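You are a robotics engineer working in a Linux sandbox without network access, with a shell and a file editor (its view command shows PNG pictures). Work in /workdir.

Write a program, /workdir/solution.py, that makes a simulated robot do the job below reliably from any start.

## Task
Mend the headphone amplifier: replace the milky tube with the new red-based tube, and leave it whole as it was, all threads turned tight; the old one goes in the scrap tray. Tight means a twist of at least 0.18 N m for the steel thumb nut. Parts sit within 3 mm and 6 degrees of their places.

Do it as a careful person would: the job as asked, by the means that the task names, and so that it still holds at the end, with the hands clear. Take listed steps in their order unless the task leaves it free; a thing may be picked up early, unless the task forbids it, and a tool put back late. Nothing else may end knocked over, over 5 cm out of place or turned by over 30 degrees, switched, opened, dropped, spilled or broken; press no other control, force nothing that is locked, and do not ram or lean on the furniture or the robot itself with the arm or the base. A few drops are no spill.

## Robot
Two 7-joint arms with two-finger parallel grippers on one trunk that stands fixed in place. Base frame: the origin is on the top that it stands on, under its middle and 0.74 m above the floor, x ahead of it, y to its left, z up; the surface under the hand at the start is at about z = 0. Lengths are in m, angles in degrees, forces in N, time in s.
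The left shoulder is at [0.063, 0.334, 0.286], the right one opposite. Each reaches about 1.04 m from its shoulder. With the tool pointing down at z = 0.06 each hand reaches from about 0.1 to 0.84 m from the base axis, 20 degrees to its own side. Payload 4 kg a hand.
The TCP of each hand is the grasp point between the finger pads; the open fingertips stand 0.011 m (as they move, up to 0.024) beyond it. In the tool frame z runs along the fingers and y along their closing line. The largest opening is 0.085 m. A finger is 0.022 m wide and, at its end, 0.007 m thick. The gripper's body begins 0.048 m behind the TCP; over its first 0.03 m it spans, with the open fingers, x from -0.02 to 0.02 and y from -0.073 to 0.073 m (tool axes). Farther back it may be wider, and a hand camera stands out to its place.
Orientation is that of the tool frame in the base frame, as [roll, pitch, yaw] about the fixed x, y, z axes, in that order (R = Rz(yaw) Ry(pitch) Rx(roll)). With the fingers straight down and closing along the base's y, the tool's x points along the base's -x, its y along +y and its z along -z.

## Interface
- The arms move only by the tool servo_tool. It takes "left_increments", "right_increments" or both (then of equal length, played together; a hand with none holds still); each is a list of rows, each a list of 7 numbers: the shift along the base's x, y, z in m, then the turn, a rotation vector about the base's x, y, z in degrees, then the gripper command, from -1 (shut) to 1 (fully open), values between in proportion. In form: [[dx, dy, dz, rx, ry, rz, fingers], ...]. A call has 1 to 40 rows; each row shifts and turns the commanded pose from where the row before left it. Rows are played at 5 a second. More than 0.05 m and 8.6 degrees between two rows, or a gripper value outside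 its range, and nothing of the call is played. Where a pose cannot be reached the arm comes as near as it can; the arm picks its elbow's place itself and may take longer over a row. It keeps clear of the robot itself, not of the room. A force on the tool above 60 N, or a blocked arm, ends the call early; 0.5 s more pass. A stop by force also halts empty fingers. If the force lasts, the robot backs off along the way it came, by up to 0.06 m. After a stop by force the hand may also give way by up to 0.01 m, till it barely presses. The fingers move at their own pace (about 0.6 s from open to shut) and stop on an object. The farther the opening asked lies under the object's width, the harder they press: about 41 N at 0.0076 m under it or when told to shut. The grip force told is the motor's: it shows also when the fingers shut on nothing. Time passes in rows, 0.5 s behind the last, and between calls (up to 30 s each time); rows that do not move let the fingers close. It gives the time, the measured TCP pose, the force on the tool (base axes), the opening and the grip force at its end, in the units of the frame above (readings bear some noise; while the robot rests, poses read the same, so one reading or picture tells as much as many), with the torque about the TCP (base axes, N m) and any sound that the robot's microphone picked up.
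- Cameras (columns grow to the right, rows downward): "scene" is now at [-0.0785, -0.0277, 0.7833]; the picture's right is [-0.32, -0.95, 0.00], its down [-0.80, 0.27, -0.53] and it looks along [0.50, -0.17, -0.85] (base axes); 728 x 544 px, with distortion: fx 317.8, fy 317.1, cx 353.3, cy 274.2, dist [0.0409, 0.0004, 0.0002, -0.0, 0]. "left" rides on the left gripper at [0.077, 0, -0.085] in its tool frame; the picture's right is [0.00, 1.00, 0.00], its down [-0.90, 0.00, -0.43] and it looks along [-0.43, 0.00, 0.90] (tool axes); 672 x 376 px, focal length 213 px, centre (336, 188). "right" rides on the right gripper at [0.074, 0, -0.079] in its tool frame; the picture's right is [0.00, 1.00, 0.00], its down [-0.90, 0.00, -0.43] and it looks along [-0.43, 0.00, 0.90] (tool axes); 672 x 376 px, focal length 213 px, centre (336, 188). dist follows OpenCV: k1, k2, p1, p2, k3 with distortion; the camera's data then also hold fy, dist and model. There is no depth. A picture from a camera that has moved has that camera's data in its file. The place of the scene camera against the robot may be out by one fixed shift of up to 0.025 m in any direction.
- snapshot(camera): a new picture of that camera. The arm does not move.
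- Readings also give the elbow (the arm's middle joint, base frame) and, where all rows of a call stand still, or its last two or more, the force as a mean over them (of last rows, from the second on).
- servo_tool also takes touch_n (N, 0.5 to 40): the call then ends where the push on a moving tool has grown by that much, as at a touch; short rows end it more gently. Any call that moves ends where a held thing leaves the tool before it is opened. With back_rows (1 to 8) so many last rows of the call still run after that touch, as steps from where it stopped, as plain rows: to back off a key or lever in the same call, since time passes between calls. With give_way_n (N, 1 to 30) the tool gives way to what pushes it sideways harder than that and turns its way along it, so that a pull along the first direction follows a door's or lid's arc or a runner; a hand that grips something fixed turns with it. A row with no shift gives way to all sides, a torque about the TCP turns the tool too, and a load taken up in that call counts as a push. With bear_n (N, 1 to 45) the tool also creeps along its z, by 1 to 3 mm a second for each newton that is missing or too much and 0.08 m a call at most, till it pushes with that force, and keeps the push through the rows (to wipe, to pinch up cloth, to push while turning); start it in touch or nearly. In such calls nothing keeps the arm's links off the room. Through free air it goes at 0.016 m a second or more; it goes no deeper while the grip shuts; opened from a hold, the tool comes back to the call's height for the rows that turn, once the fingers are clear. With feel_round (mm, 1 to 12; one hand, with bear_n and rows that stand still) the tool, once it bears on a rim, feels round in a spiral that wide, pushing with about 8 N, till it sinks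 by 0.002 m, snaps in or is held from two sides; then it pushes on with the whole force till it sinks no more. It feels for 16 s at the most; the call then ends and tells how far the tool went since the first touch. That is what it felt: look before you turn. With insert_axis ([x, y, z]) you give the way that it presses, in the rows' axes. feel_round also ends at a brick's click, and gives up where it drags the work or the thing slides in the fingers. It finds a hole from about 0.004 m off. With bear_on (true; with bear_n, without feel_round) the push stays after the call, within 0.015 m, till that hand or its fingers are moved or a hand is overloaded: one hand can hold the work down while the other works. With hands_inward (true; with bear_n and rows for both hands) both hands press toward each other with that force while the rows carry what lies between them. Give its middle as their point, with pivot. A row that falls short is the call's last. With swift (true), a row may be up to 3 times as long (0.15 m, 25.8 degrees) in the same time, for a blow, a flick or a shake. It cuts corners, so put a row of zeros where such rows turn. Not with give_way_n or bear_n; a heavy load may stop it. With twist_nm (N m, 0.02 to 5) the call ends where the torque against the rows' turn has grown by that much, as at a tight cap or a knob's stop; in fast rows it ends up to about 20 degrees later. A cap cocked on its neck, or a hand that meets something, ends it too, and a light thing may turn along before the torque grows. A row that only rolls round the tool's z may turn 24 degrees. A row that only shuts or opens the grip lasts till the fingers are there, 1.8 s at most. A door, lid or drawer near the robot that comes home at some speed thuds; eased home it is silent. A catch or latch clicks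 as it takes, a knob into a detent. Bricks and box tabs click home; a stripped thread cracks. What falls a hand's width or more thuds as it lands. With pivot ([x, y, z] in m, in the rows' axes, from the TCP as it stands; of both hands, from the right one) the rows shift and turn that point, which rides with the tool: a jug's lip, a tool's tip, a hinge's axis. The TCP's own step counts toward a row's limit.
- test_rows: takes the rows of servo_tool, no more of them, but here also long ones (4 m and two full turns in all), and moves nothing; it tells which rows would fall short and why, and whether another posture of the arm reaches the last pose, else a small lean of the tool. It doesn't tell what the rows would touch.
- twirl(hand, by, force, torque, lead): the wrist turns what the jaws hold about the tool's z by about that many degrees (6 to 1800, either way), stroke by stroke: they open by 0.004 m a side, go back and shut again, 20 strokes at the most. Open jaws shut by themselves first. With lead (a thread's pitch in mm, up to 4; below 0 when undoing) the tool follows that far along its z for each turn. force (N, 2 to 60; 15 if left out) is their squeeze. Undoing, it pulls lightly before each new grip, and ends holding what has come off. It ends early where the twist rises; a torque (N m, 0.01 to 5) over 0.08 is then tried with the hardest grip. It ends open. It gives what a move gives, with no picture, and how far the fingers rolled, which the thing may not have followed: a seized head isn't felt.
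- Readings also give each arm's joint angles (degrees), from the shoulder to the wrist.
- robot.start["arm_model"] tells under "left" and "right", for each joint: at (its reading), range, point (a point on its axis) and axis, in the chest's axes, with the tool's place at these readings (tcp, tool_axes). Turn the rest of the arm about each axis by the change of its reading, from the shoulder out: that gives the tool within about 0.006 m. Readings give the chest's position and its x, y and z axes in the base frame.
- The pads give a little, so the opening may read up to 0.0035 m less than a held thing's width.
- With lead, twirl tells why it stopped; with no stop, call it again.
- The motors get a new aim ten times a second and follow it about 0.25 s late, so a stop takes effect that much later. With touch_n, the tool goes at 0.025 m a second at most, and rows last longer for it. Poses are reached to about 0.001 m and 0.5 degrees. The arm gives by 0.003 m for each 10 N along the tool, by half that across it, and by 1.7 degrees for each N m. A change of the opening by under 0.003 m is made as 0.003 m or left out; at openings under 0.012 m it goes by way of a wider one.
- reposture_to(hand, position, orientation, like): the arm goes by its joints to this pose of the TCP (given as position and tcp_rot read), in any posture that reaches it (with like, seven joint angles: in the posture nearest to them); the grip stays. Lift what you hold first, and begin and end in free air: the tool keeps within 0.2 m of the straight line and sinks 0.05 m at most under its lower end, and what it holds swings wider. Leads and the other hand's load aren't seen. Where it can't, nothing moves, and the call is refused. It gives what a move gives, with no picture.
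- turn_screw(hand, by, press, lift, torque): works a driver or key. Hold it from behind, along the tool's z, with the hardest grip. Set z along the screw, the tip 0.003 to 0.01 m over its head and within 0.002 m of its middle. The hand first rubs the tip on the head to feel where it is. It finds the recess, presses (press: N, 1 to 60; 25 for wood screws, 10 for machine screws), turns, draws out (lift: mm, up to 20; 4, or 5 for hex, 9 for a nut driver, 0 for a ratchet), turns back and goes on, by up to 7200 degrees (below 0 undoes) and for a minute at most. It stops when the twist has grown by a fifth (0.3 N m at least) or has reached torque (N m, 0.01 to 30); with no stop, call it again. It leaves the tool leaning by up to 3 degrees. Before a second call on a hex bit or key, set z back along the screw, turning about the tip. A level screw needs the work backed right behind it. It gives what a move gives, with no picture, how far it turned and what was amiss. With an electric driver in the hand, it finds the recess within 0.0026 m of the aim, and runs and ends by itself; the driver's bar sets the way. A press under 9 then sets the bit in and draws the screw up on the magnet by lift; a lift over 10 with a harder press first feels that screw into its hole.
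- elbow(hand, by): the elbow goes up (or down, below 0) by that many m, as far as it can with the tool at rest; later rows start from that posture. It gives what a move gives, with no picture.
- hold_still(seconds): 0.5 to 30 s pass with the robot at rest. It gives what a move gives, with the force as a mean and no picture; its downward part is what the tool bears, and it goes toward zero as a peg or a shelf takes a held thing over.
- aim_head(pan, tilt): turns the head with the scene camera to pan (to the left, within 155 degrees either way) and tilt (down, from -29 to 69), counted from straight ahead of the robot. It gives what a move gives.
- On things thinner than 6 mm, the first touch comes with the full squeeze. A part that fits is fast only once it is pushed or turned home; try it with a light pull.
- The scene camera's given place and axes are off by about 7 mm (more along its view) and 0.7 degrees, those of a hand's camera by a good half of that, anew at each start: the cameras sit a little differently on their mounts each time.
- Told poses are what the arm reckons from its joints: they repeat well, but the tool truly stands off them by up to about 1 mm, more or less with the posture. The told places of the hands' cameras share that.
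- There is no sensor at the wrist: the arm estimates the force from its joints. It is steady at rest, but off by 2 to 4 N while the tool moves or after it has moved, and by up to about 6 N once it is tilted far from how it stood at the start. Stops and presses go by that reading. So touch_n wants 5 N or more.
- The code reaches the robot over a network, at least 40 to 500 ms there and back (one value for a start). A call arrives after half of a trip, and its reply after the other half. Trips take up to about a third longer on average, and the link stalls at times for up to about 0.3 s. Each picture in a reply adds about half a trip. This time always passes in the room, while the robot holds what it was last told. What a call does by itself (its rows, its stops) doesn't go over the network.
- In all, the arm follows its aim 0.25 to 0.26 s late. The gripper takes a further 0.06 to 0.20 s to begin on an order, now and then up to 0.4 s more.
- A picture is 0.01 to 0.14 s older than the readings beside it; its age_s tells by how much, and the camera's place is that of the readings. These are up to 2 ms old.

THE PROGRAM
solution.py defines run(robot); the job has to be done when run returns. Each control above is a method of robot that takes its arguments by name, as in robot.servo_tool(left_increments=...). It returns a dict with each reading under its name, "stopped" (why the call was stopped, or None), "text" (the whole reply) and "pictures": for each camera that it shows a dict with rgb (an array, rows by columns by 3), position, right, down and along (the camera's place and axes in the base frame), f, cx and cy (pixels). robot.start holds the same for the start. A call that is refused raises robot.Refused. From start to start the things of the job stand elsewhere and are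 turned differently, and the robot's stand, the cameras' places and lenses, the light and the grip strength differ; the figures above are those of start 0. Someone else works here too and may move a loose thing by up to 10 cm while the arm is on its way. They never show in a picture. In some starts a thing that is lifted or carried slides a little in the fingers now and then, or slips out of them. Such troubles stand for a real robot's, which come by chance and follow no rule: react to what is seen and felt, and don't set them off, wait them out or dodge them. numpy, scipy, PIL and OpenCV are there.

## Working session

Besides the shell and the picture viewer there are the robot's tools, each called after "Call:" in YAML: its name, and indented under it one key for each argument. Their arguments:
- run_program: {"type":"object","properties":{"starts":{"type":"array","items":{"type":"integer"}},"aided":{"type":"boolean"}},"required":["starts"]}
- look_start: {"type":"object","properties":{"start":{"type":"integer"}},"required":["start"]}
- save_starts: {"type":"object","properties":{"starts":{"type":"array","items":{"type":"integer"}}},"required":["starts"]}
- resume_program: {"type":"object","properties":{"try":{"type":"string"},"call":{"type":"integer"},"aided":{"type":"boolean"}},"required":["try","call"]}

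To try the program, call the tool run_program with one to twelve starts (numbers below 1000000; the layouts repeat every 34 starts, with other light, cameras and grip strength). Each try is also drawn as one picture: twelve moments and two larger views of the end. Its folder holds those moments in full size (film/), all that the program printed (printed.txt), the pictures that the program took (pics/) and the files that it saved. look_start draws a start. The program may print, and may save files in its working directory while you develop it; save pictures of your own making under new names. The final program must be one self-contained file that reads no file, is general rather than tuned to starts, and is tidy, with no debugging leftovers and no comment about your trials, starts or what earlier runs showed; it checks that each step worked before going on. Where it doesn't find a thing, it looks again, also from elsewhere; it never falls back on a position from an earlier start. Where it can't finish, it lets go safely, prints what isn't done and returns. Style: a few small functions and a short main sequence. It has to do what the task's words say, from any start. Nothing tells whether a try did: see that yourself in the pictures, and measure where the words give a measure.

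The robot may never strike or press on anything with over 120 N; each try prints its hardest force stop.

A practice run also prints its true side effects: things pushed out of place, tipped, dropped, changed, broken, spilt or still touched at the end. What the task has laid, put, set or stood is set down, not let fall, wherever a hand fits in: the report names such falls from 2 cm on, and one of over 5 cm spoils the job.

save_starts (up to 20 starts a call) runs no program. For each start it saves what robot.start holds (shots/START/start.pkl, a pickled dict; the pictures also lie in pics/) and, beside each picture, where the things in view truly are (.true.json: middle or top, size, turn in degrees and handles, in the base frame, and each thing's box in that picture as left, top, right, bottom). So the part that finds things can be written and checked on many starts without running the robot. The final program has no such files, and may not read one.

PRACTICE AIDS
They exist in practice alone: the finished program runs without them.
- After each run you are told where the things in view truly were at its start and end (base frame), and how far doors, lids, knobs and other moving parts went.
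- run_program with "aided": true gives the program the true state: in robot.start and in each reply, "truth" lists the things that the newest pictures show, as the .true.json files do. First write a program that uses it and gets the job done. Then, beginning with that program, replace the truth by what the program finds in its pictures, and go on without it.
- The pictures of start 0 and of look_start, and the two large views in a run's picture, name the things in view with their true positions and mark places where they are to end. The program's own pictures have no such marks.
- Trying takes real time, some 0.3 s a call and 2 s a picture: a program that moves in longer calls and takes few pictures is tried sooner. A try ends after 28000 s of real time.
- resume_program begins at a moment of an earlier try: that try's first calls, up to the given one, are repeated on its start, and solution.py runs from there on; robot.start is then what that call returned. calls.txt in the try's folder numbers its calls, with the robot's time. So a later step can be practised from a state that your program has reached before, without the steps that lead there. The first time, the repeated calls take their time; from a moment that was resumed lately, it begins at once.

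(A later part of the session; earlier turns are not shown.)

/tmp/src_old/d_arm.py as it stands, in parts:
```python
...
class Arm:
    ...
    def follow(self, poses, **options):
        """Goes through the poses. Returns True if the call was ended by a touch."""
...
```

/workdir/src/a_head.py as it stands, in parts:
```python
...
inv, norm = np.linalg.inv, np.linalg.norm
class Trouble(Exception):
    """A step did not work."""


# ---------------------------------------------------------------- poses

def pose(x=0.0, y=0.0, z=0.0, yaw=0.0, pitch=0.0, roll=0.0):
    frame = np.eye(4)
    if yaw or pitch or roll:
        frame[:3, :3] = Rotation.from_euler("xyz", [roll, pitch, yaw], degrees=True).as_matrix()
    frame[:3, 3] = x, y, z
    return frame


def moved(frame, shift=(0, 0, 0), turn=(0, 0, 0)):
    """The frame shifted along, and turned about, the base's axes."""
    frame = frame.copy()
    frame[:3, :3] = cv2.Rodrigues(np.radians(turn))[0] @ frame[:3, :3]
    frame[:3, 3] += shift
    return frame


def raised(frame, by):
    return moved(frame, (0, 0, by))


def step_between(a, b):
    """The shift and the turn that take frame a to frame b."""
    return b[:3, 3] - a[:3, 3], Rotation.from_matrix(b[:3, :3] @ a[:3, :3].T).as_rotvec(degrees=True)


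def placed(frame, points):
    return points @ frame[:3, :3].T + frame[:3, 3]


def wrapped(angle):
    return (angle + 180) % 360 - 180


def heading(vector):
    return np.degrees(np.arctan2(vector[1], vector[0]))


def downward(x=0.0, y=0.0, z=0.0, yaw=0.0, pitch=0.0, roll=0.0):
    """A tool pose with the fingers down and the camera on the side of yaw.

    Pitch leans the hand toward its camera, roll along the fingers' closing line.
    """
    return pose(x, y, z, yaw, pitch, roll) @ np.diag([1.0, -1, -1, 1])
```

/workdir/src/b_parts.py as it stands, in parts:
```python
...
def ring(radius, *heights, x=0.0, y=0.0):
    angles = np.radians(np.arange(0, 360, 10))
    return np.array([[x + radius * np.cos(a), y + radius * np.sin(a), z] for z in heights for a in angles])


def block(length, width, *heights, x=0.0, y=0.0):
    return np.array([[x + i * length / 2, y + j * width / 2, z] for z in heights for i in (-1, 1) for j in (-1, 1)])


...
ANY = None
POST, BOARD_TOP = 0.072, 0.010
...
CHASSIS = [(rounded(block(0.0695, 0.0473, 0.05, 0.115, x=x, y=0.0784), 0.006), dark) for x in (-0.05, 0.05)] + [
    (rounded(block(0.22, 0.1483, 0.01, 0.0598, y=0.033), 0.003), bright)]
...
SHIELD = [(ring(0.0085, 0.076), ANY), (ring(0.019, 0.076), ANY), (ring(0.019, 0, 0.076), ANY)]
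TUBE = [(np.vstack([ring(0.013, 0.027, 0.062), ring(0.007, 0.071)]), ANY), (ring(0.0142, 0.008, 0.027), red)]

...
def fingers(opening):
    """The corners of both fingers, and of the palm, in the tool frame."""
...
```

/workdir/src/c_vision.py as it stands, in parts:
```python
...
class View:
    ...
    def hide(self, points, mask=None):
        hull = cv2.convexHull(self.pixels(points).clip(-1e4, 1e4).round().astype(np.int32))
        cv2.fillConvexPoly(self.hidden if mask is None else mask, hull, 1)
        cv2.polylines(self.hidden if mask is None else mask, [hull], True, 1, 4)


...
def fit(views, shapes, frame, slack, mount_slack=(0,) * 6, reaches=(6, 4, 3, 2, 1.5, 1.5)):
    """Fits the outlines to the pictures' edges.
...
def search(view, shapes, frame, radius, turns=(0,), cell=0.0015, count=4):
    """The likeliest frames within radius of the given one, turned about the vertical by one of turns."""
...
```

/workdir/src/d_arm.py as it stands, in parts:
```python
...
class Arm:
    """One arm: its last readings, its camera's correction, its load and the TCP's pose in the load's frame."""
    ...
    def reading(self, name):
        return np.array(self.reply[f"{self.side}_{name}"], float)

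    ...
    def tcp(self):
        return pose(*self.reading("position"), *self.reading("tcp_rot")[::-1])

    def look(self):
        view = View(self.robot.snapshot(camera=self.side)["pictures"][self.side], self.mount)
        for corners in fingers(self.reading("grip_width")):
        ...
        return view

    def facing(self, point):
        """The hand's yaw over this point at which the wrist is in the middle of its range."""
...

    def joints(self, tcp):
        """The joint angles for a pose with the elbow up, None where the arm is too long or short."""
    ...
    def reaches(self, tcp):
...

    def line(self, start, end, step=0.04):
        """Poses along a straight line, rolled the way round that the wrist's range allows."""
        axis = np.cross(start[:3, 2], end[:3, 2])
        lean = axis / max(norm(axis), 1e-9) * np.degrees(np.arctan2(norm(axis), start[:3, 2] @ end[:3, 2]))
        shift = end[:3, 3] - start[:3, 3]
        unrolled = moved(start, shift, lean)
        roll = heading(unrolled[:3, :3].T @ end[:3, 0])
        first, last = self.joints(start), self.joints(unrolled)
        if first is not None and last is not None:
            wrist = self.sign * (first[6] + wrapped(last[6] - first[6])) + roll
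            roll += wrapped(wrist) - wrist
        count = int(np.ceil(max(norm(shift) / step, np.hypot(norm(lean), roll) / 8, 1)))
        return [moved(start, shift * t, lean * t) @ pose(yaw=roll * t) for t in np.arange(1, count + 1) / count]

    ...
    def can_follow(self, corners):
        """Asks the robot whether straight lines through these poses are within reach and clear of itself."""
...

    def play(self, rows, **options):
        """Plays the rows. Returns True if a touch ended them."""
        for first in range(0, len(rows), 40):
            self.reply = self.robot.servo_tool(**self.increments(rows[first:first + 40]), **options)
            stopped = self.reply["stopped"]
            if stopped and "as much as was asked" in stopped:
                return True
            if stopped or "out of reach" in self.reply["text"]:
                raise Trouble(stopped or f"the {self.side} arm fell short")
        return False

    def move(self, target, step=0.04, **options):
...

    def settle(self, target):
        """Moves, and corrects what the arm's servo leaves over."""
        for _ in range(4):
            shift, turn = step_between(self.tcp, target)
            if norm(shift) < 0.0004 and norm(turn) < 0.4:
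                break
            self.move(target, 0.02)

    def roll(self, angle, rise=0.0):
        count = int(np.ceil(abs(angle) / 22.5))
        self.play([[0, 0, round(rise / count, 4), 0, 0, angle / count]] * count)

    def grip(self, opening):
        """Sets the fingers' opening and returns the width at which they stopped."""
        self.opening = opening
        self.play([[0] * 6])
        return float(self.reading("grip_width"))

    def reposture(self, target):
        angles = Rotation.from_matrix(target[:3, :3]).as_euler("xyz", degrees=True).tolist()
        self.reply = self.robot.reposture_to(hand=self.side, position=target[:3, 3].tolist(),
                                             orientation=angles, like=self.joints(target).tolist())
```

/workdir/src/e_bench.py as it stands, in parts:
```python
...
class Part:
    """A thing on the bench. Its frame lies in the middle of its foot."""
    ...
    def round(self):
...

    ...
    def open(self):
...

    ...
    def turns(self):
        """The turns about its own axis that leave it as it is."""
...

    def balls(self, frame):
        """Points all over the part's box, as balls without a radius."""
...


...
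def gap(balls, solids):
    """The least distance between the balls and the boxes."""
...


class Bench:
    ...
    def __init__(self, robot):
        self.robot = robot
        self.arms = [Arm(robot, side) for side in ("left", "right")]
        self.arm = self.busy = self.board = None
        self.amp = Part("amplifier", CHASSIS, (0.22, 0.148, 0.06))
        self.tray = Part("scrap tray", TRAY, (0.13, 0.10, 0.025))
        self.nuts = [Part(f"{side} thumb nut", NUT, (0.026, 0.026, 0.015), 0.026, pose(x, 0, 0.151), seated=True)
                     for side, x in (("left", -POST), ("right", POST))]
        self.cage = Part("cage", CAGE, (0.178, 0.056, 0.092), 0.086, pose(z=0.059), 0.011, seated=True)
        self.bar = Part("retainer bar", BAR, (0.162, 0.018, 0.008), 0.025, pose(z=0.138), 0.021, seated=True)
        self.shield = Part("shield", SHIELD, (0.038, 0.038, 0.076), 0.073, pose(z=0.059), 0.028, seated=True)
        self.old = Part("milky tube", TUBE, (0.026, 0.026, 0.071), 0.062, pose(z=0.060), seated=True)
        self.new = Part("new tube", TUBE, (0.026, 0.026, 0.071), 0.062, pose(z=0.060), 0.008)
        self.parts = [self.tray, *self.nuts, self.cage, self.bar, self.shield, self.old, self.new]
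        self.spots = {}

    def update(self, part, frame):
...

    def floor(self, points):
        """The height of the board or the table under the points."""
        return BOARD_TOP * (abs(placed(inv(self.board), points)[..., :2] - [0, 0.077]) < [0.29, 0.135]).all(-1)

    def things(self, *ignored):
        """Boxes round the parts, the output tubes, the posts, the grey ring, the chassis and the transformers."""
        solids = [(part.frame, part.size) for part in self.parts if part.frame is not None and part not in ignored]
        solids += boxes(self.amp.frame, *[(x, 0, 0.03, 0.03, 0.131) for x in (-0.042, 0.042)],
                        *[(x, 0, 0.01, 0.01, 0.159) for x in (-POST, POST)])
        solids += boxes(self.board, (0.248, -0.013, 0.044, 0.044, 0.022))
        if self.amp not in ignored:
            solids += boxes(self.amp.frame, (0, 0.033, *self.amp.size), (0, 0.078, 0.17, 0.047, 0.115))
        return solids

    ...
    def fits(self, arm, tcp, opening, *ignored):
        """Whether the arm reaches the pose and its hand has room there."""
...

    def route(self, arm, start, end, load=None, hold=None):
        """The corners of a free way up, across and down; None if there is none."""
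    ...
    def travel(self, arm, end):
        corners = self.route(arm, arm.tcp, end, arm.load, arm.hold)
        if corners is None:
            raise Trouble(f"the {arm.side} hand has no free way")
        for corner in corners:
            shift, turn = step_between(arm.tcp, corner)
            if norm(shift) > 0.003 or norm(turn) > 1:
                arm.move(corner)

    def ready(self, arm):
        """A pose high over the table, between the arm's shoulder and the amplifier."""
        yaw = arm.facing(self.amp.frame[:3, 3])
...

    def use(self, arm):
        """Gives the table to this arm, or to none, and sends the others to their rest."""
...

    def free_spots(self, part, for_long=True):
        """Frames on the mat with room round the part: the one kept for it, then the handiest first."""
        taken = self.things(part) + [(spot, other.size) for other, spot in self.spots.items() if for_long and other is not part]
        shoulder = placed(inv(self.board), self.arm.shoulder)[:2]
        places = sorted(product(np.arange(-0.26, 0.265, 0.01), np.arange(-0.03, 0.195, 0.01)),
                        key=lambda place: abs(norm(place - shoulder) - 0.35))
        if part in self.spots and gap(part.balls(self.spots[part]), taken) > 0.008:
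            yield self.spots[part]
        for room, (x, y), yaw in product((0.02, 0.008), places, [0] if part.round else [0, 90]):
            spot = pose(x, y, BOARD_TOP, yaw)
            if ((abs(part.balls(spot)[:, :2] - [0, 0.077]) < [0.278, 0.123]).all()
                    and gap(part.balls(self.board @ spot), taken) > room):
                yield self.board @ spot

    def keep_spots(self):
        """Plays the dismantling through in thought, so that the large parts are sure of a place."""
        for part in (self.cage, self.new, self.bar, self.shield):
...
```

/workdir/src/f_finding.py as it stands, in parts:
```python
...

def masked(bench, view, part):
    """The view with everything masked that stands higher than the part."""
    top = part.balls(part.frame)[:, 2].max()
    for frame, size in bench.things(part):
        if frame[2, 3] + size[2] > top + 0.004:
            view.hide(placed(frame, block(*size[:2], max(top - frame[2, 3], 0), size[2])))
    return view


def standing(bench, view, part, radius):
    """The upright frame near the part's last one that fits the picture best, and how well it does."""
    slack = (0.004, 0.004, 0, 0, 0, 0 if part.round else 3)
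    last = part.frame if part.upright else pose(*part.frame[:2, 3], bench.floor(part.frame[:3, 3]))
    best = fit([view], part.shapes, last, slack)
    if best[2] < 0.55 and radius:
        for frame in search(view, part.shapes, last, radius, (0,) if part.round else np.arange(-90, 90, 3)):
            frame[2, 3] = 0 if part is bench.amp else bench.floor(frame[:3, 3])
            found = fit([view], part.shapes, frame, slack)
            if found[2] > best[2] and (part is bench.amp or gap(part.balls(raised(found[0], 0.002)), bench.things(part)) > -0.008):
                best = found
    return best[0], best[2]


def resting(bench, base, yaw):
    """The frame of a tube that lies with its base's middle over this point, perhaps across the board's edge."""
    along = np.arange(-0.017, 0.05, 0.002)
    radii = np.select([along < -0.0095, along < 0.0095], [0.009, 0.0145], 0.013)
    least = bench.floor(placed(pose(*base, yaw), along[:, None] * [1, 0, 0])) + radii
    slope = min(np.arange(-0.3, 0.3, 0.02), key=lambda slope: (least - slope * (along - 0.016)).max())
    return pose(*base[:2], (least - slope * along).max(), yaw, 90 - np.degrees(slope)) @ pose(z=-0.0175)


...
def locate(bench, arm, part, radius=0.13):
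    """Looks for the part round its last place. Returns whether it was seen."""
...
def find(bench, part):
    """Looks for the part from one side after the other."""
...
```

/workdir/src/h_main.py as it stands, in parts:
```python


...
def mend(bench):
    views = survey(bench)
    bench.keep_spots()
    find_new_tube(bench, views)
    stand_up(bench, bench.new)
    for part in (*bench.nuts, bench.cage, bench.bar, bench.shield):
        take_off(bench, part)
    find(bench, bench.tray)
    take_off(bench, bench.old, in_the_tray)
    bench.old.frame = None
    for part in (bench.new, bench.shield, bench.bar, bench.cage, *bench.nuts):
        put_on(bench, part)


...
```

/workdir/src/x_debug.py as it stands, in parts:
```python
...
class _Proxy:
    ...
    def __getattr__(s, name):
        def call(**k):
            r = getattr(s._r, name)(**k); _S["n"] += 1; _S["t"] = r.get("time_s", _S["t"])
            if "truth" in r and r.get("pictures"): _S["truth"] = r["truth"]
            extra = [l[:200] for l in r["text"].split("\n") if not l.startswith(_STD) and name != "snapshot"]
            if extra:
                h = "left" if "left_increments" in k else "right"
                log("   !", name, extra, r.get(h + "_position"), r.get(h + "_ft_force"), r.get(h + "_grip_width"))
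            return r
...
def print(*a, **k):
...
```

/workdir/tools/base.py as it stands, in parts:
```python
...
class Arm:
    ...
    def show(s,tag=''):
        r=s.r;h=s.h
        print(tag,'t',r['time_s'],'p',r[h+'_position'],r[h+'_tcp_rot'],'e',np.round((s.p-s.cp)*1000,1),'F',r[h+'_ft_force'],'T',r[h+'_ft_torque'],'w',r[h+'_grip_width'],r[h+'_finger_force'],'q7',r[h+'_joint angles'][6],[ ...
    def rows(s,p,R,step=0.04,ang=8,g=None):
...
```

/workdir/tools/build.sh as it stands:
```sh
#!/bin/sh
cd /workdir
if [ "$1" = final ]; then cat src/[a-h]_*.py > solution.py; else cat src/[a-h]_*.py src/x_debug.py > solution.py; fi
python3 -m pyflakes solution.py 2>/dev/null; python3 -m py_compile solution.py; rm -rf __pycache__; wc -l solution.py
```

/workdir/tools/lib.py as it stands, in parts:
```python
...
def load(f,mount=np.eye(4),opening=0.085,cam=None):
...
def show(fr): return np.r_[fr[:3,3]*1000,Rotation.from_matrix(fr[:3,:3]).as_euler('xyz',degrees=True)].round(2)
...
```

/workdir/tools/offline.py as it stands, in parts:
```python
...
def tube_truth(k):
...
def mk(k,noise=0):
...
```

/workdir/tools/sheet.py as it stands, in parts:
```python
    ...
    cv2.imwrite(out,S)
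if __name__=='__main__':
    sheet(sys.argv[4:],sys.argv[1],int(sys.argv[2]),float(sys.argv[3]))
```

Call:
run_program:
  starts: [0]
  aided: true

```text
start 0: the program ran to its end; ended at 96 s after 78 calls; force stops 0; side effects: none; picture: runs/025_start0/film.png
truly, at the start (base frame, m): tube shield middle [0.366, -0.129, 0.097], turned 135.0 degrees; tube cage middle [0.366, -0.129, 0.105], turned 135.0 degrees; output tube middle [0.395, -0.159, 0.096], turned 135.0 degrees; output tube middle [0.336, -0.1, 0.096], turned 135.0 degrees; red-based tube middle [0.315, 0.068, 0.014], turned -23.0 degrees; steel thumb nut middle [0.416, -0.18, 0.158], turned 135.0 degrees; steel thumb nut middle [0.315, -0.078, 0.158], turned 135.0 degrees; scrap top [0.525, -0.278, 0.014], turned 135.0 degrees; headphone amplifier middle [0.343, -0.152, 0.085], turned 135.0 degrees; blue tape carton middle [0.279, -0.583, 0.009], turned 132.0 degrees; scrap tray middle [0.525, -0.278, 0.023], turned 135.0 degrees; red tape carton middle [0.389, -0.7, 0.009], turned 139.0 degrees; black project board middle [0.311, -0.184, 0.011], turned 135.0 degrees
truly, at the end (base frame, m): tube shield middle [0.366, -0.129, 0.097], turned 135.0 degrees; tube cage middle [0.366, -0.129, 0.105], turned 135.0 degrees; output tube middle [0.395, -0.159, 0.096], turned 135.0 degrees; red-based tube middle [0.315, 0.068, 0.014], turned -23.0 degrees; steel thumb nut middle [0.416, -0.18, 0.158], turned 135.0 degrees; steel thumb nut middle [0.315, -0.078, 0.158], turned 135.0 degrees; scrap top [0.525, -0.278, 0.014], turned 135.0 degrees; headphone amplifier middle [0.343, -0.152, 0.085], turned 135.0 degrees; scrap tray middle [0.525, -0.278, 0.023], turned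 135.0 degrees; black project board middle [0.311, -0.184, 0.011], turned 135.0 degrees
g1 4.5 -0.2 1.2 0.5 -0.0 0.0 0.4 | 0.4 -0.2 -1.0 0.1 0.1 -0.3 | -0.1 -0.6 0.7 0.1 0.1 -0.3 | -0.2 -0.2 -0.4 -0.2 -0.4 0.3 | 0.2 0.4 -0.2 0.1 0.1 0.2
g1 4.5 -0.0 -0.5 0.3 -0.1 -0.1 -0.2 | -0.0 -0.5 0.1 -0.2 -0.1 -0.0 | 0.3 0.6 -0.0 -0.2 -0.1 -0.0 | -0.6 0.5 0.1 0.4 0.3 0.5 | -0.1 -0.4 -0.0 -0.1 -0.0 -0.0
g1 4.5 0.4 0.1 -0.7 0.2 -0.1 -0.1 | 0.3 0.0 -0.3 0.2 -0.2 -0.1 | 0.3 0.3 0.8 -0.3 -0.0 -0.1 | -0.9 0.5 -0.3 -0.3 -0.0 -0.1 | 0.1 -0.3 0.6 0.2 -0.2 -0.1
g.6 4.5 -0.0 0.7 -0.1 -0.6 -0.1 -0.3 | -0.0 -0.1 -0.4 0.0 -0.1 -0.1 | -0.0 -0.0 -0.3 0.0 -0.1 -0.1 | -0.0 -0.1 0.8 0.0 -0.1 0.4 | 0.1 -0.1 -0.3 0.0 -0.1 0.4
g.6 4.4 0.6 -0.1 0.7 0.1 0.2 -0.1 | -0.3 0.2 -0.1 0.0 0.2 0.1 | -0.4 0.2 -0.4 0.0 0.2 0.1 | 0.1 -0.1 0.3 0.0 0.2 0.1 | -0.0 0.1 0.3 -0.1 -0.3 -0.4
g.6 4.5 -0.3 -0.1 -0.6 -0.3 -0.1 -0.1 | -0.4 -0.4 -0.5 -0.3 -0.2 -0.1 | 1.0 -0.5 0.8 0.2 -0.4 -0.1 | -0.0 -0.2 -0.6 0.4 0.2 -0.1 | 0.2 0.0 -0.6 -0.1 0.3 0.5
g1pad 6.4 -0.5 -0.2 -0.6 0.3 -0.2 -0.1 | 0.4 0.2 0.1 -0.1 0.4 -0.0 | 0.4 0.3 0.1 -0.3 0.0 -0.0 | -0.1 -0.5 0.2 0.3 -0.2 -0.0 | -0.5 0.9 0.1 -0.3 0.0 -0.0
g1pad 6.5 0.1 0.0 0.2 -0.1 -0.1 0.3 | 0.1 -0.3 -0.2 0.4 0.2 0.1 | -0.1 0.4 0.0 -0.2 -0.1 -0.4 | -0.1 0.3 0.0 -0.2 -0.1 0.1 | 0.1 -0.4 0.1 0.4 0.2 0.1
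g1pad 6.5 0.6 0.2 -0.6 -0.1 0.5 -0.2 | -0.2 0.2 0.5 0.2 -0.3 0.3 | -0.6 -0.3 -0.7 -0.2 -0.0 -0.2 | 0.5 0.1 0.6 -0.2 -0.0 -0.2 | -0.3 0.4 -0.4 0.2 -0.3 0.3
g.7pad 6.4 0.3 0.6 -0.6 -0.2 0.0 0.0 | 0.4 0.7 -0.6 -0.3 0.2 0.1 | 0.2 -0.5 0.4 -0.3 0.1 0.1 | -0.9 0.3 0.4 0.2 -0.0 0.1 | -0.0 0.2 0.4 0.2 -0.0 0.1
g.7pad 6.4 0.1 -0.1 -0.1 -0.4 0.1 -0.3 | 0.1 -0.3 0.3 0.3 -0.1 -0.3 | 0.1 -0.3 0.3 0.2 -0.0 0.2 | 0.1 -0.2 -0.6 -0.3 0.1 0.2 | 0.0 0.3 -0.1 0.2 -0.0 -0.3
g.7pad 6.5 0.1 -0.5 0.2 -0.0 -0.3 0.3 | -0.2 0.0 -0.0 -0.1 -0.3 -0.0 | -0.1 -0.1 -0.0 0.1 0.2 -0.1 | -0.1 0.0 -0.0 0.1 0.2 -0.0 | -0.1 -0.1 -0.0 0.1 0.2 -0.0
rest [ 0.1 -0.2  0.4]
rest [ 0.  -0.2  0.5]
rest [ 0.1 -0.2  0.5]
rest [ 0.1 -0.2  0.5]
```

```bash
cd /workdir && mkdir -p old && cp -r src old/src_024 && python3 - <<'EOF'
import re
def sub(f,a,b):
    s=open(f).read(); assert s.count(a)==1,(f,a,s.count(a)); open(f,'w').write(s.replace(a,b))
sub('src/a_head.py','''    """A step did not work."""
''','''    """A step did not work."""


class Slipped(Trouble):
    """The load has left the fingers."""
''')
# parts
sub('src/b_parts.py','''TUBE = [(np.vstack([ring(0.013, 0.027, 0.062), ring(0.007, 0.071)]), ANY), (ring(0.0142, 0.008, 0.027), red)]''',
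'''DOME = np.vstack([ring(0.0128, 0.058, 0.062), ring(0.007, 0.071)])
TUBE = [(DOME, ANY), (ring(0.0142, 0.008, 0.027), red)]
FITTINGS = [(DOME + [x, 0, 0.06], ANY) for x in (-0.042, 0.042)] + [(ring(0.004, 0.06, 0.159, x=x), ANY) for x in (-POST, POST)]''')
# arm
sub('src/d_arm.py','''            stopped = self.reply["stopped"]
''','''            stopped = self.reply["stopped"]
            if self.load and self.reading("grip_width") < self.load.size[1] - 0.005:
                raise Slipped(f"the {self.load.name} slipped out of the fingers")
''')
s=open('src/d_arm.py').read()
a=s.index('    def settle('); b=s.index('    def reposture(')
s=s[:a]+'''    def settle(self, target):
        """Moves, and corrects what the arm's servo leaves over."""
        for _ in range(4):
            shift, turn = step_between(self.tcp, target)
            if norm(shift * [1, 1, 0.4]) < 0.0006 and norm(turn) < 0.8:
                break
            share = 0.7 if norm(shift) < 0.002 and norm(turn) < 2 else 1
            self.move(moved(self.tcp, shift * share, turn * share), 0.02)

    def grip(self, opening, roll=0.0, rise=0.0):
        """Sets the fingers' opening, then rolls the hand about the vertical. Returns the width between the fingers."""
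        self.opening, count = opening, int(np.ceil(abs(roll) / 22.5))
        self.play([[0] * 6] + [[0, 0, round(rise / count, 4), 0, 0, roll / count] for _ in range(count)])
        return float(self.reading("grip_width"))

    def raise_elbow(self):
        if abs(self.reading("joint angles")[2]) > 30:
            self.reply = self.robot.elbow(hand=self.side, by=0.3)

'''+s[b:]
open('src/d_arm.py','w').write(s)
# bench
sub('src/e_bench.py','''        self.spots = {}
''','''        self.cage_spot = None
''')
sub('src/e_bench.py','''    def floor(self, points):
        """The height of the board or the table under the points."""
        return BOARD_TOP * (abs(placed(inv(self.board), points)[..., :2] - [0, 0.077]) < [0.29, 0.135]).all(-1)
''','''    def shapes(self, part):
        """What the part looks like; the amplifier with all that sits on it."""
        if part is not self.amp:
            return part.shapes
        return [(placed(other.seat, corners), tone) for other in self.parts if other.seated
                for corners, tone in other.shapes] + FITTINGS + CHASSIS

    def floor(self, points):
        """The height of the table, the board, the chassis or the transformers under the points."""
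        levels = ((self.board, 0.077, (0.29, 0.135), BOARD_TOP), (self.amp.frame, 0.033, (0.11, 0.074), 0.06),
                  (self.amp.frame, 0.078, (0.085, 0.024), 0.115))
        return np.max([top * (abs(placed(inv(frame), points)[..., :2] - [0, y]) < half).all(-1) for frame, y, half, top in levels], 0)
''')
sub('src/e_bench.py','''            if norm(shift) > 0.003 or norm(turn) > 1:
                arm.move(corner)
''','''            if norm(shift) > 0.003 or norm(turn) > 1:
                arm.move(corner)
            if corner is corners[0]:
                arm.raise_elbow()
''')
s=open('src/e_bench.py').read()
a=s.index('    def free_spots(')
s=s[:a]+'''    def free_spots(self, part, for_long=True):
        """Frames with room round the part, the handiest first. The flat bar is easiest to take from the transformers."""
        if part is self.bar:
            yield self.amp.frame @ pose(0, 0.078, 0.115)
        taken = self.things(part)
        if self.cage_spot is not None and self.cage.seated and part is not self.cage and for_long:
            taken.append((self.cage_spot, self.cage.size))
        shoulder = placed(inv(self.board), self.arm.shoulder)[:2]
        places = sorted(product(np.arange(-0.26, 0.265, 0.01), np.arange(-0.03, 0.195, 0.01)),
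                        key=lambda place: abs(norm(place - shoulder) - 0.37))
        for room, (x, y), yaw in product((0.02, 0.008), places, [0] if part.round else [0, 90]):
            spot = pose(x, y, BOARD_TOP, yaw)
            if ((abs(part.balls(spot)[:, :2] - [0, 0.077]) < [0.278, 0.123]).all()
                    and gap(part.balls(self.board @ spot), taken) > room):
                yield self.board @ spot
'''
open('src/e_bench.py','w').write(s)
# finding
s=open('src/f_finding.py').read()
a=s.index('def masked('); b=s.index('def resting(')
s=s[:a]+'''def masked(bench, view, part):
    """The view with everything masked that stands higher than the part."""
    top, things = part.balls(part.frame)[:, 2].max(), bench.things(part)
    if part is bench.amp:
        things = [(other.frame, other.size) for other in bench.parts if other.frame is not None and not other.seated]
    for frame, size in things:
        if frame[2, 3] + size[2] > top + 0.004:
            view.hide(placed(frame, block(*size[:2], max(top - frame[2, 3], 0), size[2])))
    return view


def standing(bench, view, part, radius):
    """The upright frame near the part's last one that fits the picture best, and how well it does."""
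    shapes, slack = bench.shapes(part), (0.004, 0.004, 0, 0, 0, 0 if part.round else 3)
    last = pose(*part.frame[:2, 3], 0 if part is bench.amp else bench.floor(part.frame[:3, 3]), heading(part.frame[:3, 0]))
    best = fit([view], shapes, last, slack)
    for level in [] if best[2] > 0.55 or not radius else [0] if part is bench.amp else [BOARD_TOP, 0.06, 0.115]:
        for frame in search(view, shapes, raised(last, level - last[2, 3]), radius, (0,) if part.round else np.arange(-90, 90, 3)):
            frame[2, 3] = 0 if part is bench.amp else bench.floor(frame[:3, 3])
            if abs(frame[2, 3] - level) < 0.015:
                found = fit([view], shapes, frame, slack)
                if found[2] > best[2] and (part is bench.amp or gap(part.balls(raised(found[0], 0.002)), bench.things(part)) > -0.008):
                    best = found
    return best[0], best[2]


'''+s[b:]
open('src/f_finding.py','w').write(s)
EOF
cat > src/g_handling.py <<'EOF'


# ---------------------------------------------------------------- where things go

def on_the_mat(bench, part):
    return ([spot @ turn for turn in part.turns] for spot in islice(bench.free_spots(part), 400))


def in_its_seat(bench, part):
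    return [bench.amp.frame @ part.seat], [bench.amp.frame @ part.seat @ turn for turn in part.turns]


def in_the_tray(bench, part):
    """Frames in which the tube leans far over, with its pins on the tray's floor."""
    for tilt, yaw in product((60, 52, 45, 35), (0, 30, -30, 60, -60, 90)):
        yield [bench.tray.frame @ pose(z=0.004 + 0.0095 * np.sin(np.radians(tilt)), yaw=yaw + half) @ pose(x=-0.03, pitch=tilt) @ turn
               for half in (0, 180) for turn in part.turns[:4]]


def laid_on_the_mat(bench, part):
    """Lying frames from which the working arm can stand the tube up."""
    for spot in islice(bench.free_spots(Part("room", [], (0.08, 0.08, 0.03)), False), 0, 400, 5):
        for turn in sorted(range(-135, 136, 15), key=abs):
            frame = pose(*spot[:2, 3], BOARD_TOP + 0.014, bench.arm.facing(spot[:3, 3]) + turn, 90) @ pose(z=-0.0355)
            if bench.fits(bench.arm, frame @ pose(z=0.046, pitch=-50) @ downward(z=0.02), part.open, part):
                yield [frame]


def holds(bench, arm, part):
    """The poses of the TCP, in the part's frame, in which the arm can take it."""
    if part.upright:
        families = [[turn @ downward(z=part.grip)] for turn in part.turns]
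    else:
        families = [[pose(yaw=spin) @ pose(z=0.046, pitch=-lean) @ downward(z=back, yaw=yaw) for back in np.arange(0.014, 0.0211, 0.001)]
                    for spin, lean, yaw in product((0, 10, -10, 20, -20), (50, 58, 42, 90, 75, 105, 120, 135), (0, 180))]
    for family in families:
        yield from islice((hold for hold in family
                           if all(bench.fits(arm, part.frame @ hold, opening, part) for opening in (part.open, part.size[1]))), 1)


def plan(bench, arm, part, goals):
    """A goal to which the arm can bring the part, and the hold for that; None if there is none.

    The goals come in groups, the best group first. Within a group, the least twisted wrist counts.
    """
    start = arm.tcp if arm is bench.busy else bench.ready(arm)
    ways = [(arm.hold, [start])] if arm.load else [(hold, bench.route(arm, start, part.frame @ hold)) for hold in holds(bench, arm, part)]
    ways = [(hold, there) for hold, there in ways if there]
    ignored, refused = (part, bench.tray) if goals is in_the_tray else (part,), 0
    for group in goals(bench, part) if ways else []:
        options = [(goal, hold, there) for goal in group for hold, there in ways if bench.fits(arm, goal @ hold, part.open, *ignored)]
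        for goal, hold, there in sorted(options, key=lambda option: arm.strain(option[0] @ option[1], option[2][-1])):
            back = bench.route(arm, there[-1], goal @ hold, part, hold)
            if back and refused < 30:
                bench.use(arm)
                if arm.can_follow(there + back):
                    return goal, hold
                refused += 1
    return None


# ---------------------------------------------------------------- taking and setting down

PECKS = [pose(x / 1000, y / 1000) for x, y in ((0, 0), (0, 0), (1.5, 0), (-1.5, 0), (0, 1.5), (0, -1.5), (3, 0), (-3, 0),
                                              (1.5, 1.5), (-1.5, 1.5), (-1.5, -1.5), (1.5, -1.5), (0, 3), (0, -3))]


def approach(bench, arm, part, hold):
    """Comes down on the part with open fingers, looking on the way. Returns False if it is no longer where it was."""
    arm.opening, planned = part.open, part.frame
    bench.travel(arm, raised(part.frame @ hold, 0.09))
    for _ in range(2):
        if not locate(bench, arm, part):
            if not find(bench, part):
                raise Trouble(f"the {part.name} was not found")
            return False
        shift, turn = step_between(planned, part.frame)
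        if norm(shift) > 0.008 or norm(turn) > 12:
            return False
        arm.settle(raised(part.frame @ hold, 0.04))
    if arm.move(part.frame @ hold, 0.005, touch_n=8):
        return False
    arm.settle(part.frame @ hold)
    return True


def close_on(arm, part):
    """Shuts the fingers and tells whether the part is between them."""
    if abs(arm.grip(part.shut) - part.size[1]) > 0.0045:
        arm.grip(part.open)
        return False
    arm.load, arm.hold = part, inv(part.frame) @ arm.tcp
    return True


def take(bench, arm, part, goals):
    """Takes hold of the part so that it can be brought to one of the goals, and returns that goal."""
    for _ in range(8):
        found = plan(bench, arm, part, goals)
        if found is None:
            return None
        if approach(bench, arm, part, found[1]) and close_on(arm, part):
            return found[0]
    raise Trouble(f"the {part.name} could not be gripped")


def let_go(bench, arm, frame):
    """Leaves the load at this frame and lifts the hand clear of it."""
    part, arm.load = arm.load, None
    bench.update(part, frame)
    arm.grip(part.open)
    arm.move(raised(arm.tcp, 0.06), 0.02)


def set_down(bench, arm, goal):
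    """Lowers the load until it touches, and lets go."""
    part = arm.load
    bench.travel(arm, raised(goal @ arm.hold, 0.03))
    if not arm.move(raised(goal @ arm.hold, -0.012), 0.003, touch_n=6):
        raise Trouble(f"the {part.name} touched nothing")
    frame = arm.tcp @ inv(arm.hold)
    let_go(bench, arm, raised(frame, goal[2, 3] - frame[2, 3]))


def check_hold(arm, view, sag):
    """Corrects the hold by what the picture shows of the load."""
    part = arm.load
    frame, _, support = fit([view], part.shapes, arm.tcp @ inv(arm.hold), (0.003, 0.003, sag, 0, 0, 0 if part.round else 1))
    if support > 0.3:
        arm.hold = inv(frame) @ arm.tcp
    part.frame = arm.tcp @ inv(arm.hold)


def line_up(bench, arm, seat, height, sag=0.003):
    """Looks at the load and at the amplifier, and brings the load to this height over a frame in the amplifier's."""
    view = arm.look()
    check_hold(arm, view, sag)
    frame, support = standing(bench, masked(bench, view, bench.amp), bench.amp, 0)
    if support > 0.3:
        bench.update(bench.amp, frame)
    arm.settle(raised(bench.amp.frame @ seat @ arm.hold, height))


def put_in(bench, arm, goal):
    """Lowers the load into its seat; where it catches, lifts it and tries again a little to the side."""
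    part, seat = arm.load, inv(bench.amp.frame) @ goal
    bench.travel(arm, raised(goal @ arm.hold, 0.175 - goal[2, 3]))
    line_up(bench, arm, seat, 0.172 - goal[2, 3])
    if arm.move(raised(bench.amp.frame @ seat @ arm.hold, part.entry + 0.008), 0.004, touch_n=6):
        arm.move(raised(arm.tcp, 0.008))
    for peck in PECKS:
        line_up(bench, arm, seat @ peck, (arm.tcp @ inv(arm.hold))[2, 3] - goal[2, 3])
        home = raised(bench.amp.frame @ seat @ peck @ arm.hold, -0.015)
        arm.move(home, 0.003, touch_n=22 if part is bench.new else 7)
        if (arm.tcp @ inv(arm.hold))[2, 3] - goal[2, 3] < 0.0045:
            part.seated = True
            return let_go(bench, arm, goal)
        arm.move(raised(arm.tcp, 0.01))
    raise Trouble(f"the {part.name} does not go into its place")


def stand_up(bench, tube):
    """Stands the tube on its pins on the mat, if need be after laying it down where the working arm has room."""
    for _ in range(6):
        if tube.upright:
            return
        for arm, goals in [(bench.arm, on_the_mat), *product(sorted(bench.arms, key=lambda arm: arm is not bench.arm), [laid_on_the_mat])]:
            goal = take(bench, arm, tube, goals)
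            if goal is not None:
                set_down(bench, arm, goal)
                break
        if goal is None or not find(bench, tube):
            break
    raise Trouble("the new tube could not be stood up")


def take_off(bench, part, goals=on_the_mat):
    arm = bench.arm
    goal = take(bench, arm, part, goals)
    if goal is None:
        raise Trouble(f"there is no way to move the {part.name}")
    if part in bench.nuts:
        unscrew(bench, arm, part)
    arm.look()
    part.seated = False
    arm.move(raised(arm.tcp, 0.025), 0.004)
    set_down(bench, arm, goal)


def put_on(bench, part):
    arm = bench.arm
    goal = take(bench, arm, part, in_its_seat)
    if goal is None:
        raise Trouble(f"there is no way to move the {part.name}")
    check_hold(arm, arm.look(), 0)
    (screw_on if part in bench.nuts else put_in)(bench, arm, goal)


# ---------------------------------------------------------------- the thumb nuts

PITCH, THREAD, TIGHT = 0.001, 0.0062, 0.25


def over_post(bench, arm, nut, height, yaw):
    point = raised(bench.amp.frame @ nut.seat, nut.grip + height)[:3, 3]
    return downward(*point, arm.facing(point) + yaw)


def stroke(bench, arm, nut, height, first, last, squeeze):
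    """Grips the nut anew and turns it; first and last are the hand's yaws from the middle of its range."""
    target, arm.load = over_post(bench, arm, nut, height, first), None
    arm.grip(nut.open, first - wrapped(heading(arm.tcp[:3, 0]) - arm.facing(target[:3, 3])))
    arm.settle(target)
    if arm.grip(squeeze, last - first, (last - first) / 360 * PITCH) < nut.size[1] - 0.005:
        raise Trouble(f"the {nut.name} is not on its post")
    arm.load, arm.hold = nut, downward(z=nut.grip)


def comes_free(arm):
    """Pulls lightly and tells whether the hand could follow."""
    before = arm.tcp
    arm.move(raised(before, 0.0045 + max(arm.reading("ft_force")[2], 0) / 2000))
    return arm.tcp[2, 3] - before[2, 3] > 0.0025


def unscrew(bench, arm, nut):
    for count in range(24):
        stroke(bench, arm, nut, min(count * PITCH / 2, THREAD), -90, 90, nut.shut)
        if count >= 10 and comes_free(arm):
            return
    raise Trouble(f"the {nut.name} does not come off")


def screw_on(bench, arm, goal):
    nut = arm.load
    start = over_post(bench, arm, nut, 0.022, 115)
    seat = inv(bench.amp.frame) @ raised(start, -0.022) @ inv(arm.hold)
    seat[:3, 3] = nut.seat[:3, 3]
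    bench.travel(arm, start)
    for peck in PECKS:
        line_up(bench, arm, seat @ peck, 0.016, 0.001)
        arm.move(raised(arm.tcp, -0.02), 0.002, touch_n=6)
        arm.grip(nut.shut, -230, -0.001)
        if not comes_free(arm):
            break
        arm.move(raised(arm.tcp, 0.008))
        arm.grip(nut.shut, 230)
    else:
        raise Trouble(f"the {nut.name} does not catch its thread")
    nut.seated, tight = True, 0
    for count in range(1, 22):
        height = max(THREAD - count * PITCH / 2, 0)
        if height > 0.001:
            stroke(bench, arm, nut, height, 90, -90, nut.shut)
            continue
        stroke(bench, arm, nut, height, 90, 0, 0.0)
        twists = []
        for _ in range(9):
            arm.grip(0.0, -10)
            twists.append(arm.reading("ft_torque")[2])
        tight += np.mean(sorted(twists)[-3:]) > TIGHT
        print("twist", count, np.round(twists, 2))
        if tight == 2:
            return let_go(bench, arm, goal)
    raise Trouble(f"the {nut.name} does not get tight")
EOF
python3 - <<'EOF'
def sub(f,a,b):
    s=open(f).read(); assert s.count(a)==1,(f,a,s.count(a)); open(f,'w').write(s.replace(a,b))
sub('/workdir/src/d_arm.py','''    def line(self''','''    def strain(self, *poses):
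        """How far the wrist has to roll for the poses."""
        return max(60, *(abs(self.joints(tcp)[6]) for tcp in poses if self.reaches(tcp)), 0)

    def line(self''')
sub('/workdir/src/h_main.py','''    bench.keep_spots()
''','''    bench.cage_spot = plan(bench, bench.arm, bench.cage, on_the_mat)[0]
''')
EOF
cat > /tmp/u4.py <<'EOF'
exec(open('/workdir/tools/offline.py').read())
import warnings; warnings.simplefilter('ignore')
def loc(b,f): return show(inv(b.board)@f)[[0,1,5]].round().astype(int).tolist()
def dry(k,h,verbose=False):
    b,T=mk(k,1); arm=b.arm; out=[]
    b.cage_spot=plan(b,arm,b.cage,on_the_mat)[0]
    t=tube_truth(k) or dict(centre=[0.121,-0.508,0.014])
    b.new.frame=resting(b,placed(pose(*t['centre'],h),np.array([-0.0175,0,0])),h)
    for _ in range(2):
        if b.new.upright: break
        for i,(a,goals) in enumerate([(arm,on_the_mat),(arm,laid_on_the_mat),([a for a in b.arms if a is not arm][0],laid_on_the_mat)]):
            f=plan(b,a,b.new,goals)
            if f: out.append('SLO'[i]+'%d/%d'%(np.degrees(np.arccos(-f[1][2,2])),a.strain(b.new.frame@f[1],f[0]@f[1]))); b.new.frame=f[0]; break
    if not b.new.upright: return out+['FAIL stand']
    out.append(loc(b,b.new.frame))
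    for part,goals in [(p,on_the_mat) for p in (*b.nuts,b.cage,b.bar,b.shield)]+[(b.old,in_the_tray)]+[(p,in_its_seat) for p in (b.new,b.shield,b.bar,b.cage,*b.nuts)]:
        f=plan(b,arm,part,goals)
        if not f: return out+['FAIL '+part.name]
        out.append('%d'%arm.strain(part.frame@f[1],f[0]@f[1])+(str(loc(b,f[0])).replace(' ','') if goals is on_the_mat else 't%d'%np.degrees(np.arccos(f[0][2,2])) if goals is in_the_tray else ''))
        part.seated=goals is in_its_seat; part.frame=f[0] if part is not b.old else None
    return out
if __name__=='__main__':
  for k in map(int,sys.argv[1:]):
    for h in (20,200):
        t0=time.time(); print(k,h,*dry(k,h),round(time.time()-t0),'s',flush=True)
EOF
python3 /tmp/u4.py 0 1 2
```

```text
0 20 S50/157 [-220, 130, -30] 70[-170,80,120] 60[-260,180,180] 78[170,50,90] 78[0,78,0] 78[250,60,180] 78t59 78 78 FAIL retainer bar 3 s
0 200 S58/135 [-190, 100, -90] 60[-250,180,0] 60[260,50,0] 78[170,50,90] 78[0,78,0] 78[-250,120,0] 78t59 78 78 FAIL retainer bar 2 s
1 20 S58/131 [-150, 90, 0] 60[-200,90,0] 60[-50,170,0] 60[-180,160,0] 60[0,78,0] 60[10,150,90] 73t59 60 60 FAIL retainer bar 2 s
1 200 L105/90 S42/156 [-150, 90, -60] 60[-210,90,0] 60[-50,170,0] 60[-180,160,0] 60[0,78,0] 60[10,150,90] 72t59 60 60 FAIL retainer bar 5 s
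2 20 S58/147 [260, 50, -150] 60[260,110,0] 60[260,160,0] 61[170,50,-90] 60[0,78,0] 63[100,150,30] 60t34 115 63 FAIL retainer bar 2 s
2 200 L105/60 S58/126 [260, 50, 180] 60[260,100,0] 60[260,150,0] 62[170,50,-90] 60[0,78,0] 62[100,150,30] 60t34 146 62 FAIL retainer bar 7 s
```

```bash
cd /workdir && sed -i 's/(0, 0.078, 0.17, 0.047, 0.115))/(0, 0.078, 0.17, 0.047, 0.114))/' src/e_bench.py && cat > src/x_debug.py <<'EOF'


# ================================================================ development hooks
import time as _time, traceback as _tb, pickle as _pickle, warnings as _w, copy as _copy, os as _os
_w.simplefilter("ignore")
np.set_printoptions(precision=4, suppress=True, linewidth=200)
_LOG = open("log.txt", "w")
_S = {"n": 0, "t": 0, "truth": [], "bench": None, "pic": 0, "looks": [], "steps": [], "step": 0, "depth": 0}
_RESUME = None
def log(*a):
    _print(f"[{_S['t']:.0f}]", *a, file=_LOG, flush=True)
_STD = ('time_s', 'left_', 'right_', 'chest', 'head pan', 'left joints', 'right joints', 'truth', 'every row')
def _state(b):
    if b is None: return None
    things = [b.amp] + b.parts
    return dict(board=b.board, cage_spot=b.cage_spot, arm=b.arm and b.arm.side, busy=b.busy and b.busy.side,
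                parts={p.name: (p.frame, p.seated) for p in things},
                arms={a.side: dict(mount=a.mount, opening=a.opening, load=a.load and a.load.name, hold=a.hold,
                                   reply={k: v for k, v in a.reply.items() if k.startswith(("left_", "right_"))}) for a in b.arms})
def _restore(b, s):
    by = {p.name: p for p in [b.amp] + b.parts}; arms = {a.side: a for a in b.arms}
    b.board, b.cage_spot, b.arm, b.busy = s["board"], s["cage_spot"], arms.get(s["arm"]), arms.get(s["busy"])
    for n, (f, seated) in s["parts"].items(): by[n].frame, by[n].seated = f, seated
    for side, d in s["arms"].items():
        a = arms[side]; a.mount, a.opening, a.load, a.hold, a.reply = d["mount"], d["opening"], by.get(d["load"]), d["hold"], d["reply"]
class _Proxy:
    def __init__(s, r): s._r = r; s.start = r.start; s.Refused = r.Refused
    def __getattr__(s, name):
        def call(**k):
            r = getattr(s._r, name)(**k); _S["n"] += 1; _S["t"] = r.get("time_s", _S["t"])
            if name == "snapshot":
                _S["truth"] = r.get("truth", []); _S["pic"] += 1
                _S["looks"].append(dict(camera=k["camera"], t=_S["t"], truth=_S["truth"], state=_state(_S["bench"]), where=[f.name for f in _tb.extract_stack() if f.name not in ("g", "call", "look")][-3:]))
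            extra = [l[:160] for l in r["text"].split("\n") if not l.startswith(_STD) and name != "snapshot" and "as much as was asked" not in l]
            if extra:
                h = "left" if "left_increments" in k or k.get("hand") == "left" else "right"
                log("   !", name, extra, r.get(h + "_position"), r.get(h + "_ft_force"), r.get(h + "_grip_width"))
            return r
        return call
_NAMES = {"amplifier": "headphone amplifier", "scrap tray": "scrap tray", "cage": "tube cage", "retainer bar": "retainer bar", "shield": "tube shield",
          "milky tube": "milky tube", "new tube": "red-based tube", "left thumb nut": "steel thumb nut", "right thumb nut": "steel thumb nut"}
def _sh(f): return None if f is None else " ".join(f"{v:.1f}" for v in f[:3, 3] * 1000) + " / " + " ".join(f"{v:.0f}" for v in Rotation.from_matrix(f[:3, :3]).as_euler("xyz", degrees=True))
def _loc(f): return None if f is None else _sh(inv(_S["bench"].board) @ f)
def _err(part, frame):
    c = placed(frame, np.array([0, 0.032, 0.0845] if part.name == "amplifier" else [0, 0, part.size[2] / 2]))
    ts = [t for t in _S["truth"] if t["name"] == _NAMES[part.name] and "centre" in t]
    if not ts: return ""
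    t = min(ts, key=lambda t: norm(t["centre"] - c))
    return f"err {((c - t['centre']) * 1000).round(1)}" + ("" if part.round else f" yaw {wrapped(heading(frame[:3, 0]) - t['yaw']):.1f}") + (f" tilt {t['tilt']}" if t["tilt"] else "")
def _wrap(name, before=None, after=None):
    if name not in globals(): return
    f = globals()[name]
    def g(*a, **k):
        if before: before(*a, **k)
        t = _time.process_time(); r = f(*a, **k)
        if after: after(r, _time.process_time() - t, *a, **k)
        return r
    globals()[name] = g
def _cpu(dt): return f"cpu {dt:.1f}" if dt > 1 else ""
def _fit_after(r, dt, views, shapes, frame, *a, **k):
    b = _S["bench"]
    for arm in b.arms:
        if arm.load and arm.load.shapes is shapes: log(f"     #{_S['pic']} held", arm.load.name, f"sup {r[2]:.2f}", "d", _sh(inv(arm.tcp) @ r[0]), _err(arm.load, r[0]), "w", arm.reading("grip_width"))
    if len(views) > 1: log("survey", _sh(r[0]), _sh(r[1]), round(r[2], 2))
_wrap("fit", after=_fit_after)
_wrap("standing", after=lambda r, dt, b, v, part, *a: log(f"     #{_S['pic']} standing", part.name, f"sup {r[1]:.2f}", _loc(r[0]), _err(part, r[0]), _cpu(dt)))
_lying = lying
def lying(bench, *a):
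    for frame, score in _lying(bench, *a):
        log(f"     #{_S['pic']} lying", f"{score:.2f}", _loc(frame), f"head {heading(frame[:3, 2]):.0f}", _err(bench.new, frame)); yield frame, score
_wrap("plan", after=lambda r, dt, b, arm, part, goals: log("  plan", arm.side, part.name, goals.__name__, None if r is None else _loc(r[0]) + " hold " + _sh(r[1]), _cpu(dt)))
_wrap("approach", after=lambda r, dt, b, arm, part, hold: log("  approach", r, "q", arm.reading("joint angles").round(), "F", arm.reading("ft_force")))
_wrap("close_on", after=lambda r, dt, arm, part: log("  close", r, arm.reading("grip_width"), arm.reading("finger_force"), "F", arm.reading("ft_force")))
_wrap("let_go", before=lambda b, arm, frame: log("  let go", arm.load.name, _loc(arm.tcp @ inv(arm.hold)), "F", arm.reading("ft_force"), "w", arm.reading("grip_width")))
_wrap("comes_free", after=lambda r, dt, arm: log("   free?", r, round(arm.tcp[2, 3], 4), arm.reading("ft_force")))
_move = Arm.move
def _logged_move(arm, target, step=0.04, **k):
    start = arm.tcp; r = _move(arm, target, step, **k)
    if k and arm.load: log("   push", r, "from", _sh(inv(_S["bench"].amp.frame) @ start @ inv(arm.hold)), "to", _sh(inv(_S["bench"].amp.frame) @ arm.tcp @ inv(arm.hold)), "F", arm.reading("ft_force"))
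    return r
Arm.move = _logged_move
def _step(name):
    if name not in globals(): return
    f = globals()[name]
    def g(bench, *a, **k):
        if _S["depth"]: return f(bench, *a, **k)
        _S["step"] += 1
        if _RESUME:
            if _S["step"] < _RESUME[0]: return []
            if _S["step"] == _RESUME[0]: _restore(bench, _pickle.loads(_RESUME[1]))
        _S["steps"].append((_S["step"], _S["t"], _state(bench)))
        log("STEP", _S["step"], name, *[p.name for p in a if isinstance(p, Part)]); _S["depth"] = 1
        try: return f(bench, *a, **k)
        finally: _S["depth"] = 0
    globals()[name] = g
for _n in ("survey", "find_new_tube", "stand_up", "take_off", "put_on", "find", "transfer", "inspect"): _step(_n)
_print = print
def print(*a):
    log("PRINT", *a)
    if a[0] != "twist": _print(*a)
_Bench = Bench
def Bench(robot):
    _S["bench"] = _Bench(robot); return _S["bench"]
_run = run
def run(robot):
    try:
        _run(_Proxy(robot))
    except Exception:
        log(_tb.format_exc()); _print(_tb.format_exc()[-400:])
    _S["steps"].append((99, _S["t"], _state(_S["bench"])))
    _pickle.dump({k: _S[k] for k in ("looks", "steps")}, open("state.pkl", "wb"))
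    _print("end", _S["step"], "cpu", round(_time.process_time()))
EOF
python3 - <<'EOF'
def sub(f,a,b):
    s=open(f).read(); assert s.count(a)==1,(f,a,s.count(a)); open(f,'w').write(s.replace(a,b))
sub('/workdir/src/h_main.py','''    bench.cage_spot = plan(bench, bench.arm, bench.cage, on_the_mat)[0]
''','')
sub('/workdir/src/g_handling.py','''    for _ in range(6):
        if tube.upright:''','''    bench.cage_spot = next(goal for group in on_the_mat(bench, bench.cage) for goal in group
                           if bench.fits(bench.arm, goal @ downward(z=bench.cage.grip), bench.cage.open + 0.006, bench.cage))
    for _ in range(6):
        if tube.upright:''')
EOF
python3 /tmp/u4.py 0 1 2; tools/build.sh
```

```text
0 20 S50/157 [-190, 100, -30] 60[-230,150,0] 60[260,50,0] 78[170,50,90] 78[0,78,0] 78[-250,90,0] 78t59 78 78 78 78 60 60 4 s
0 200 S58/135 [-190, 100, -90] 60[-250,180,0] 60[260,50,0] 78[170,50,90] 78[0,78,0] 78[-250,120,0] 78t59 78 78 78 78 60 60 3 s
1 20 S58/131 [-150, 90, 0] 60[-200,90,0] 60[-50,170,0] 60[-180,160,0] 60[0,78,0] 60[10,150,90] 72t59 60 60 60 60 60 60 2 s
1 200 L105/89 S42/156 [-150, 90, -60] 60[-210,90,0] 60[-50,170,0] 60[-180,160,0] 60[0,78,0] 60[10,150,90] 71t59 60 60 60 60 60 60 5 s
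2 20 S58/147 [260, 50, -150] 60[260,110,0] 60[260,160,0] 61[170,50,-90] 60[0,78,0] 64[100,150,30] 60t34 115 64 60 61 60 60 2 s
2 200 L105/60 S58/126 [260, 50, 180] 60[260,100,0] 60[260,150,0] 61[170,50,-90] 60[0,78,0] 63[100,150,30] 60t34 145 63 60 61 60 60 7 s
1159 solution.py
```

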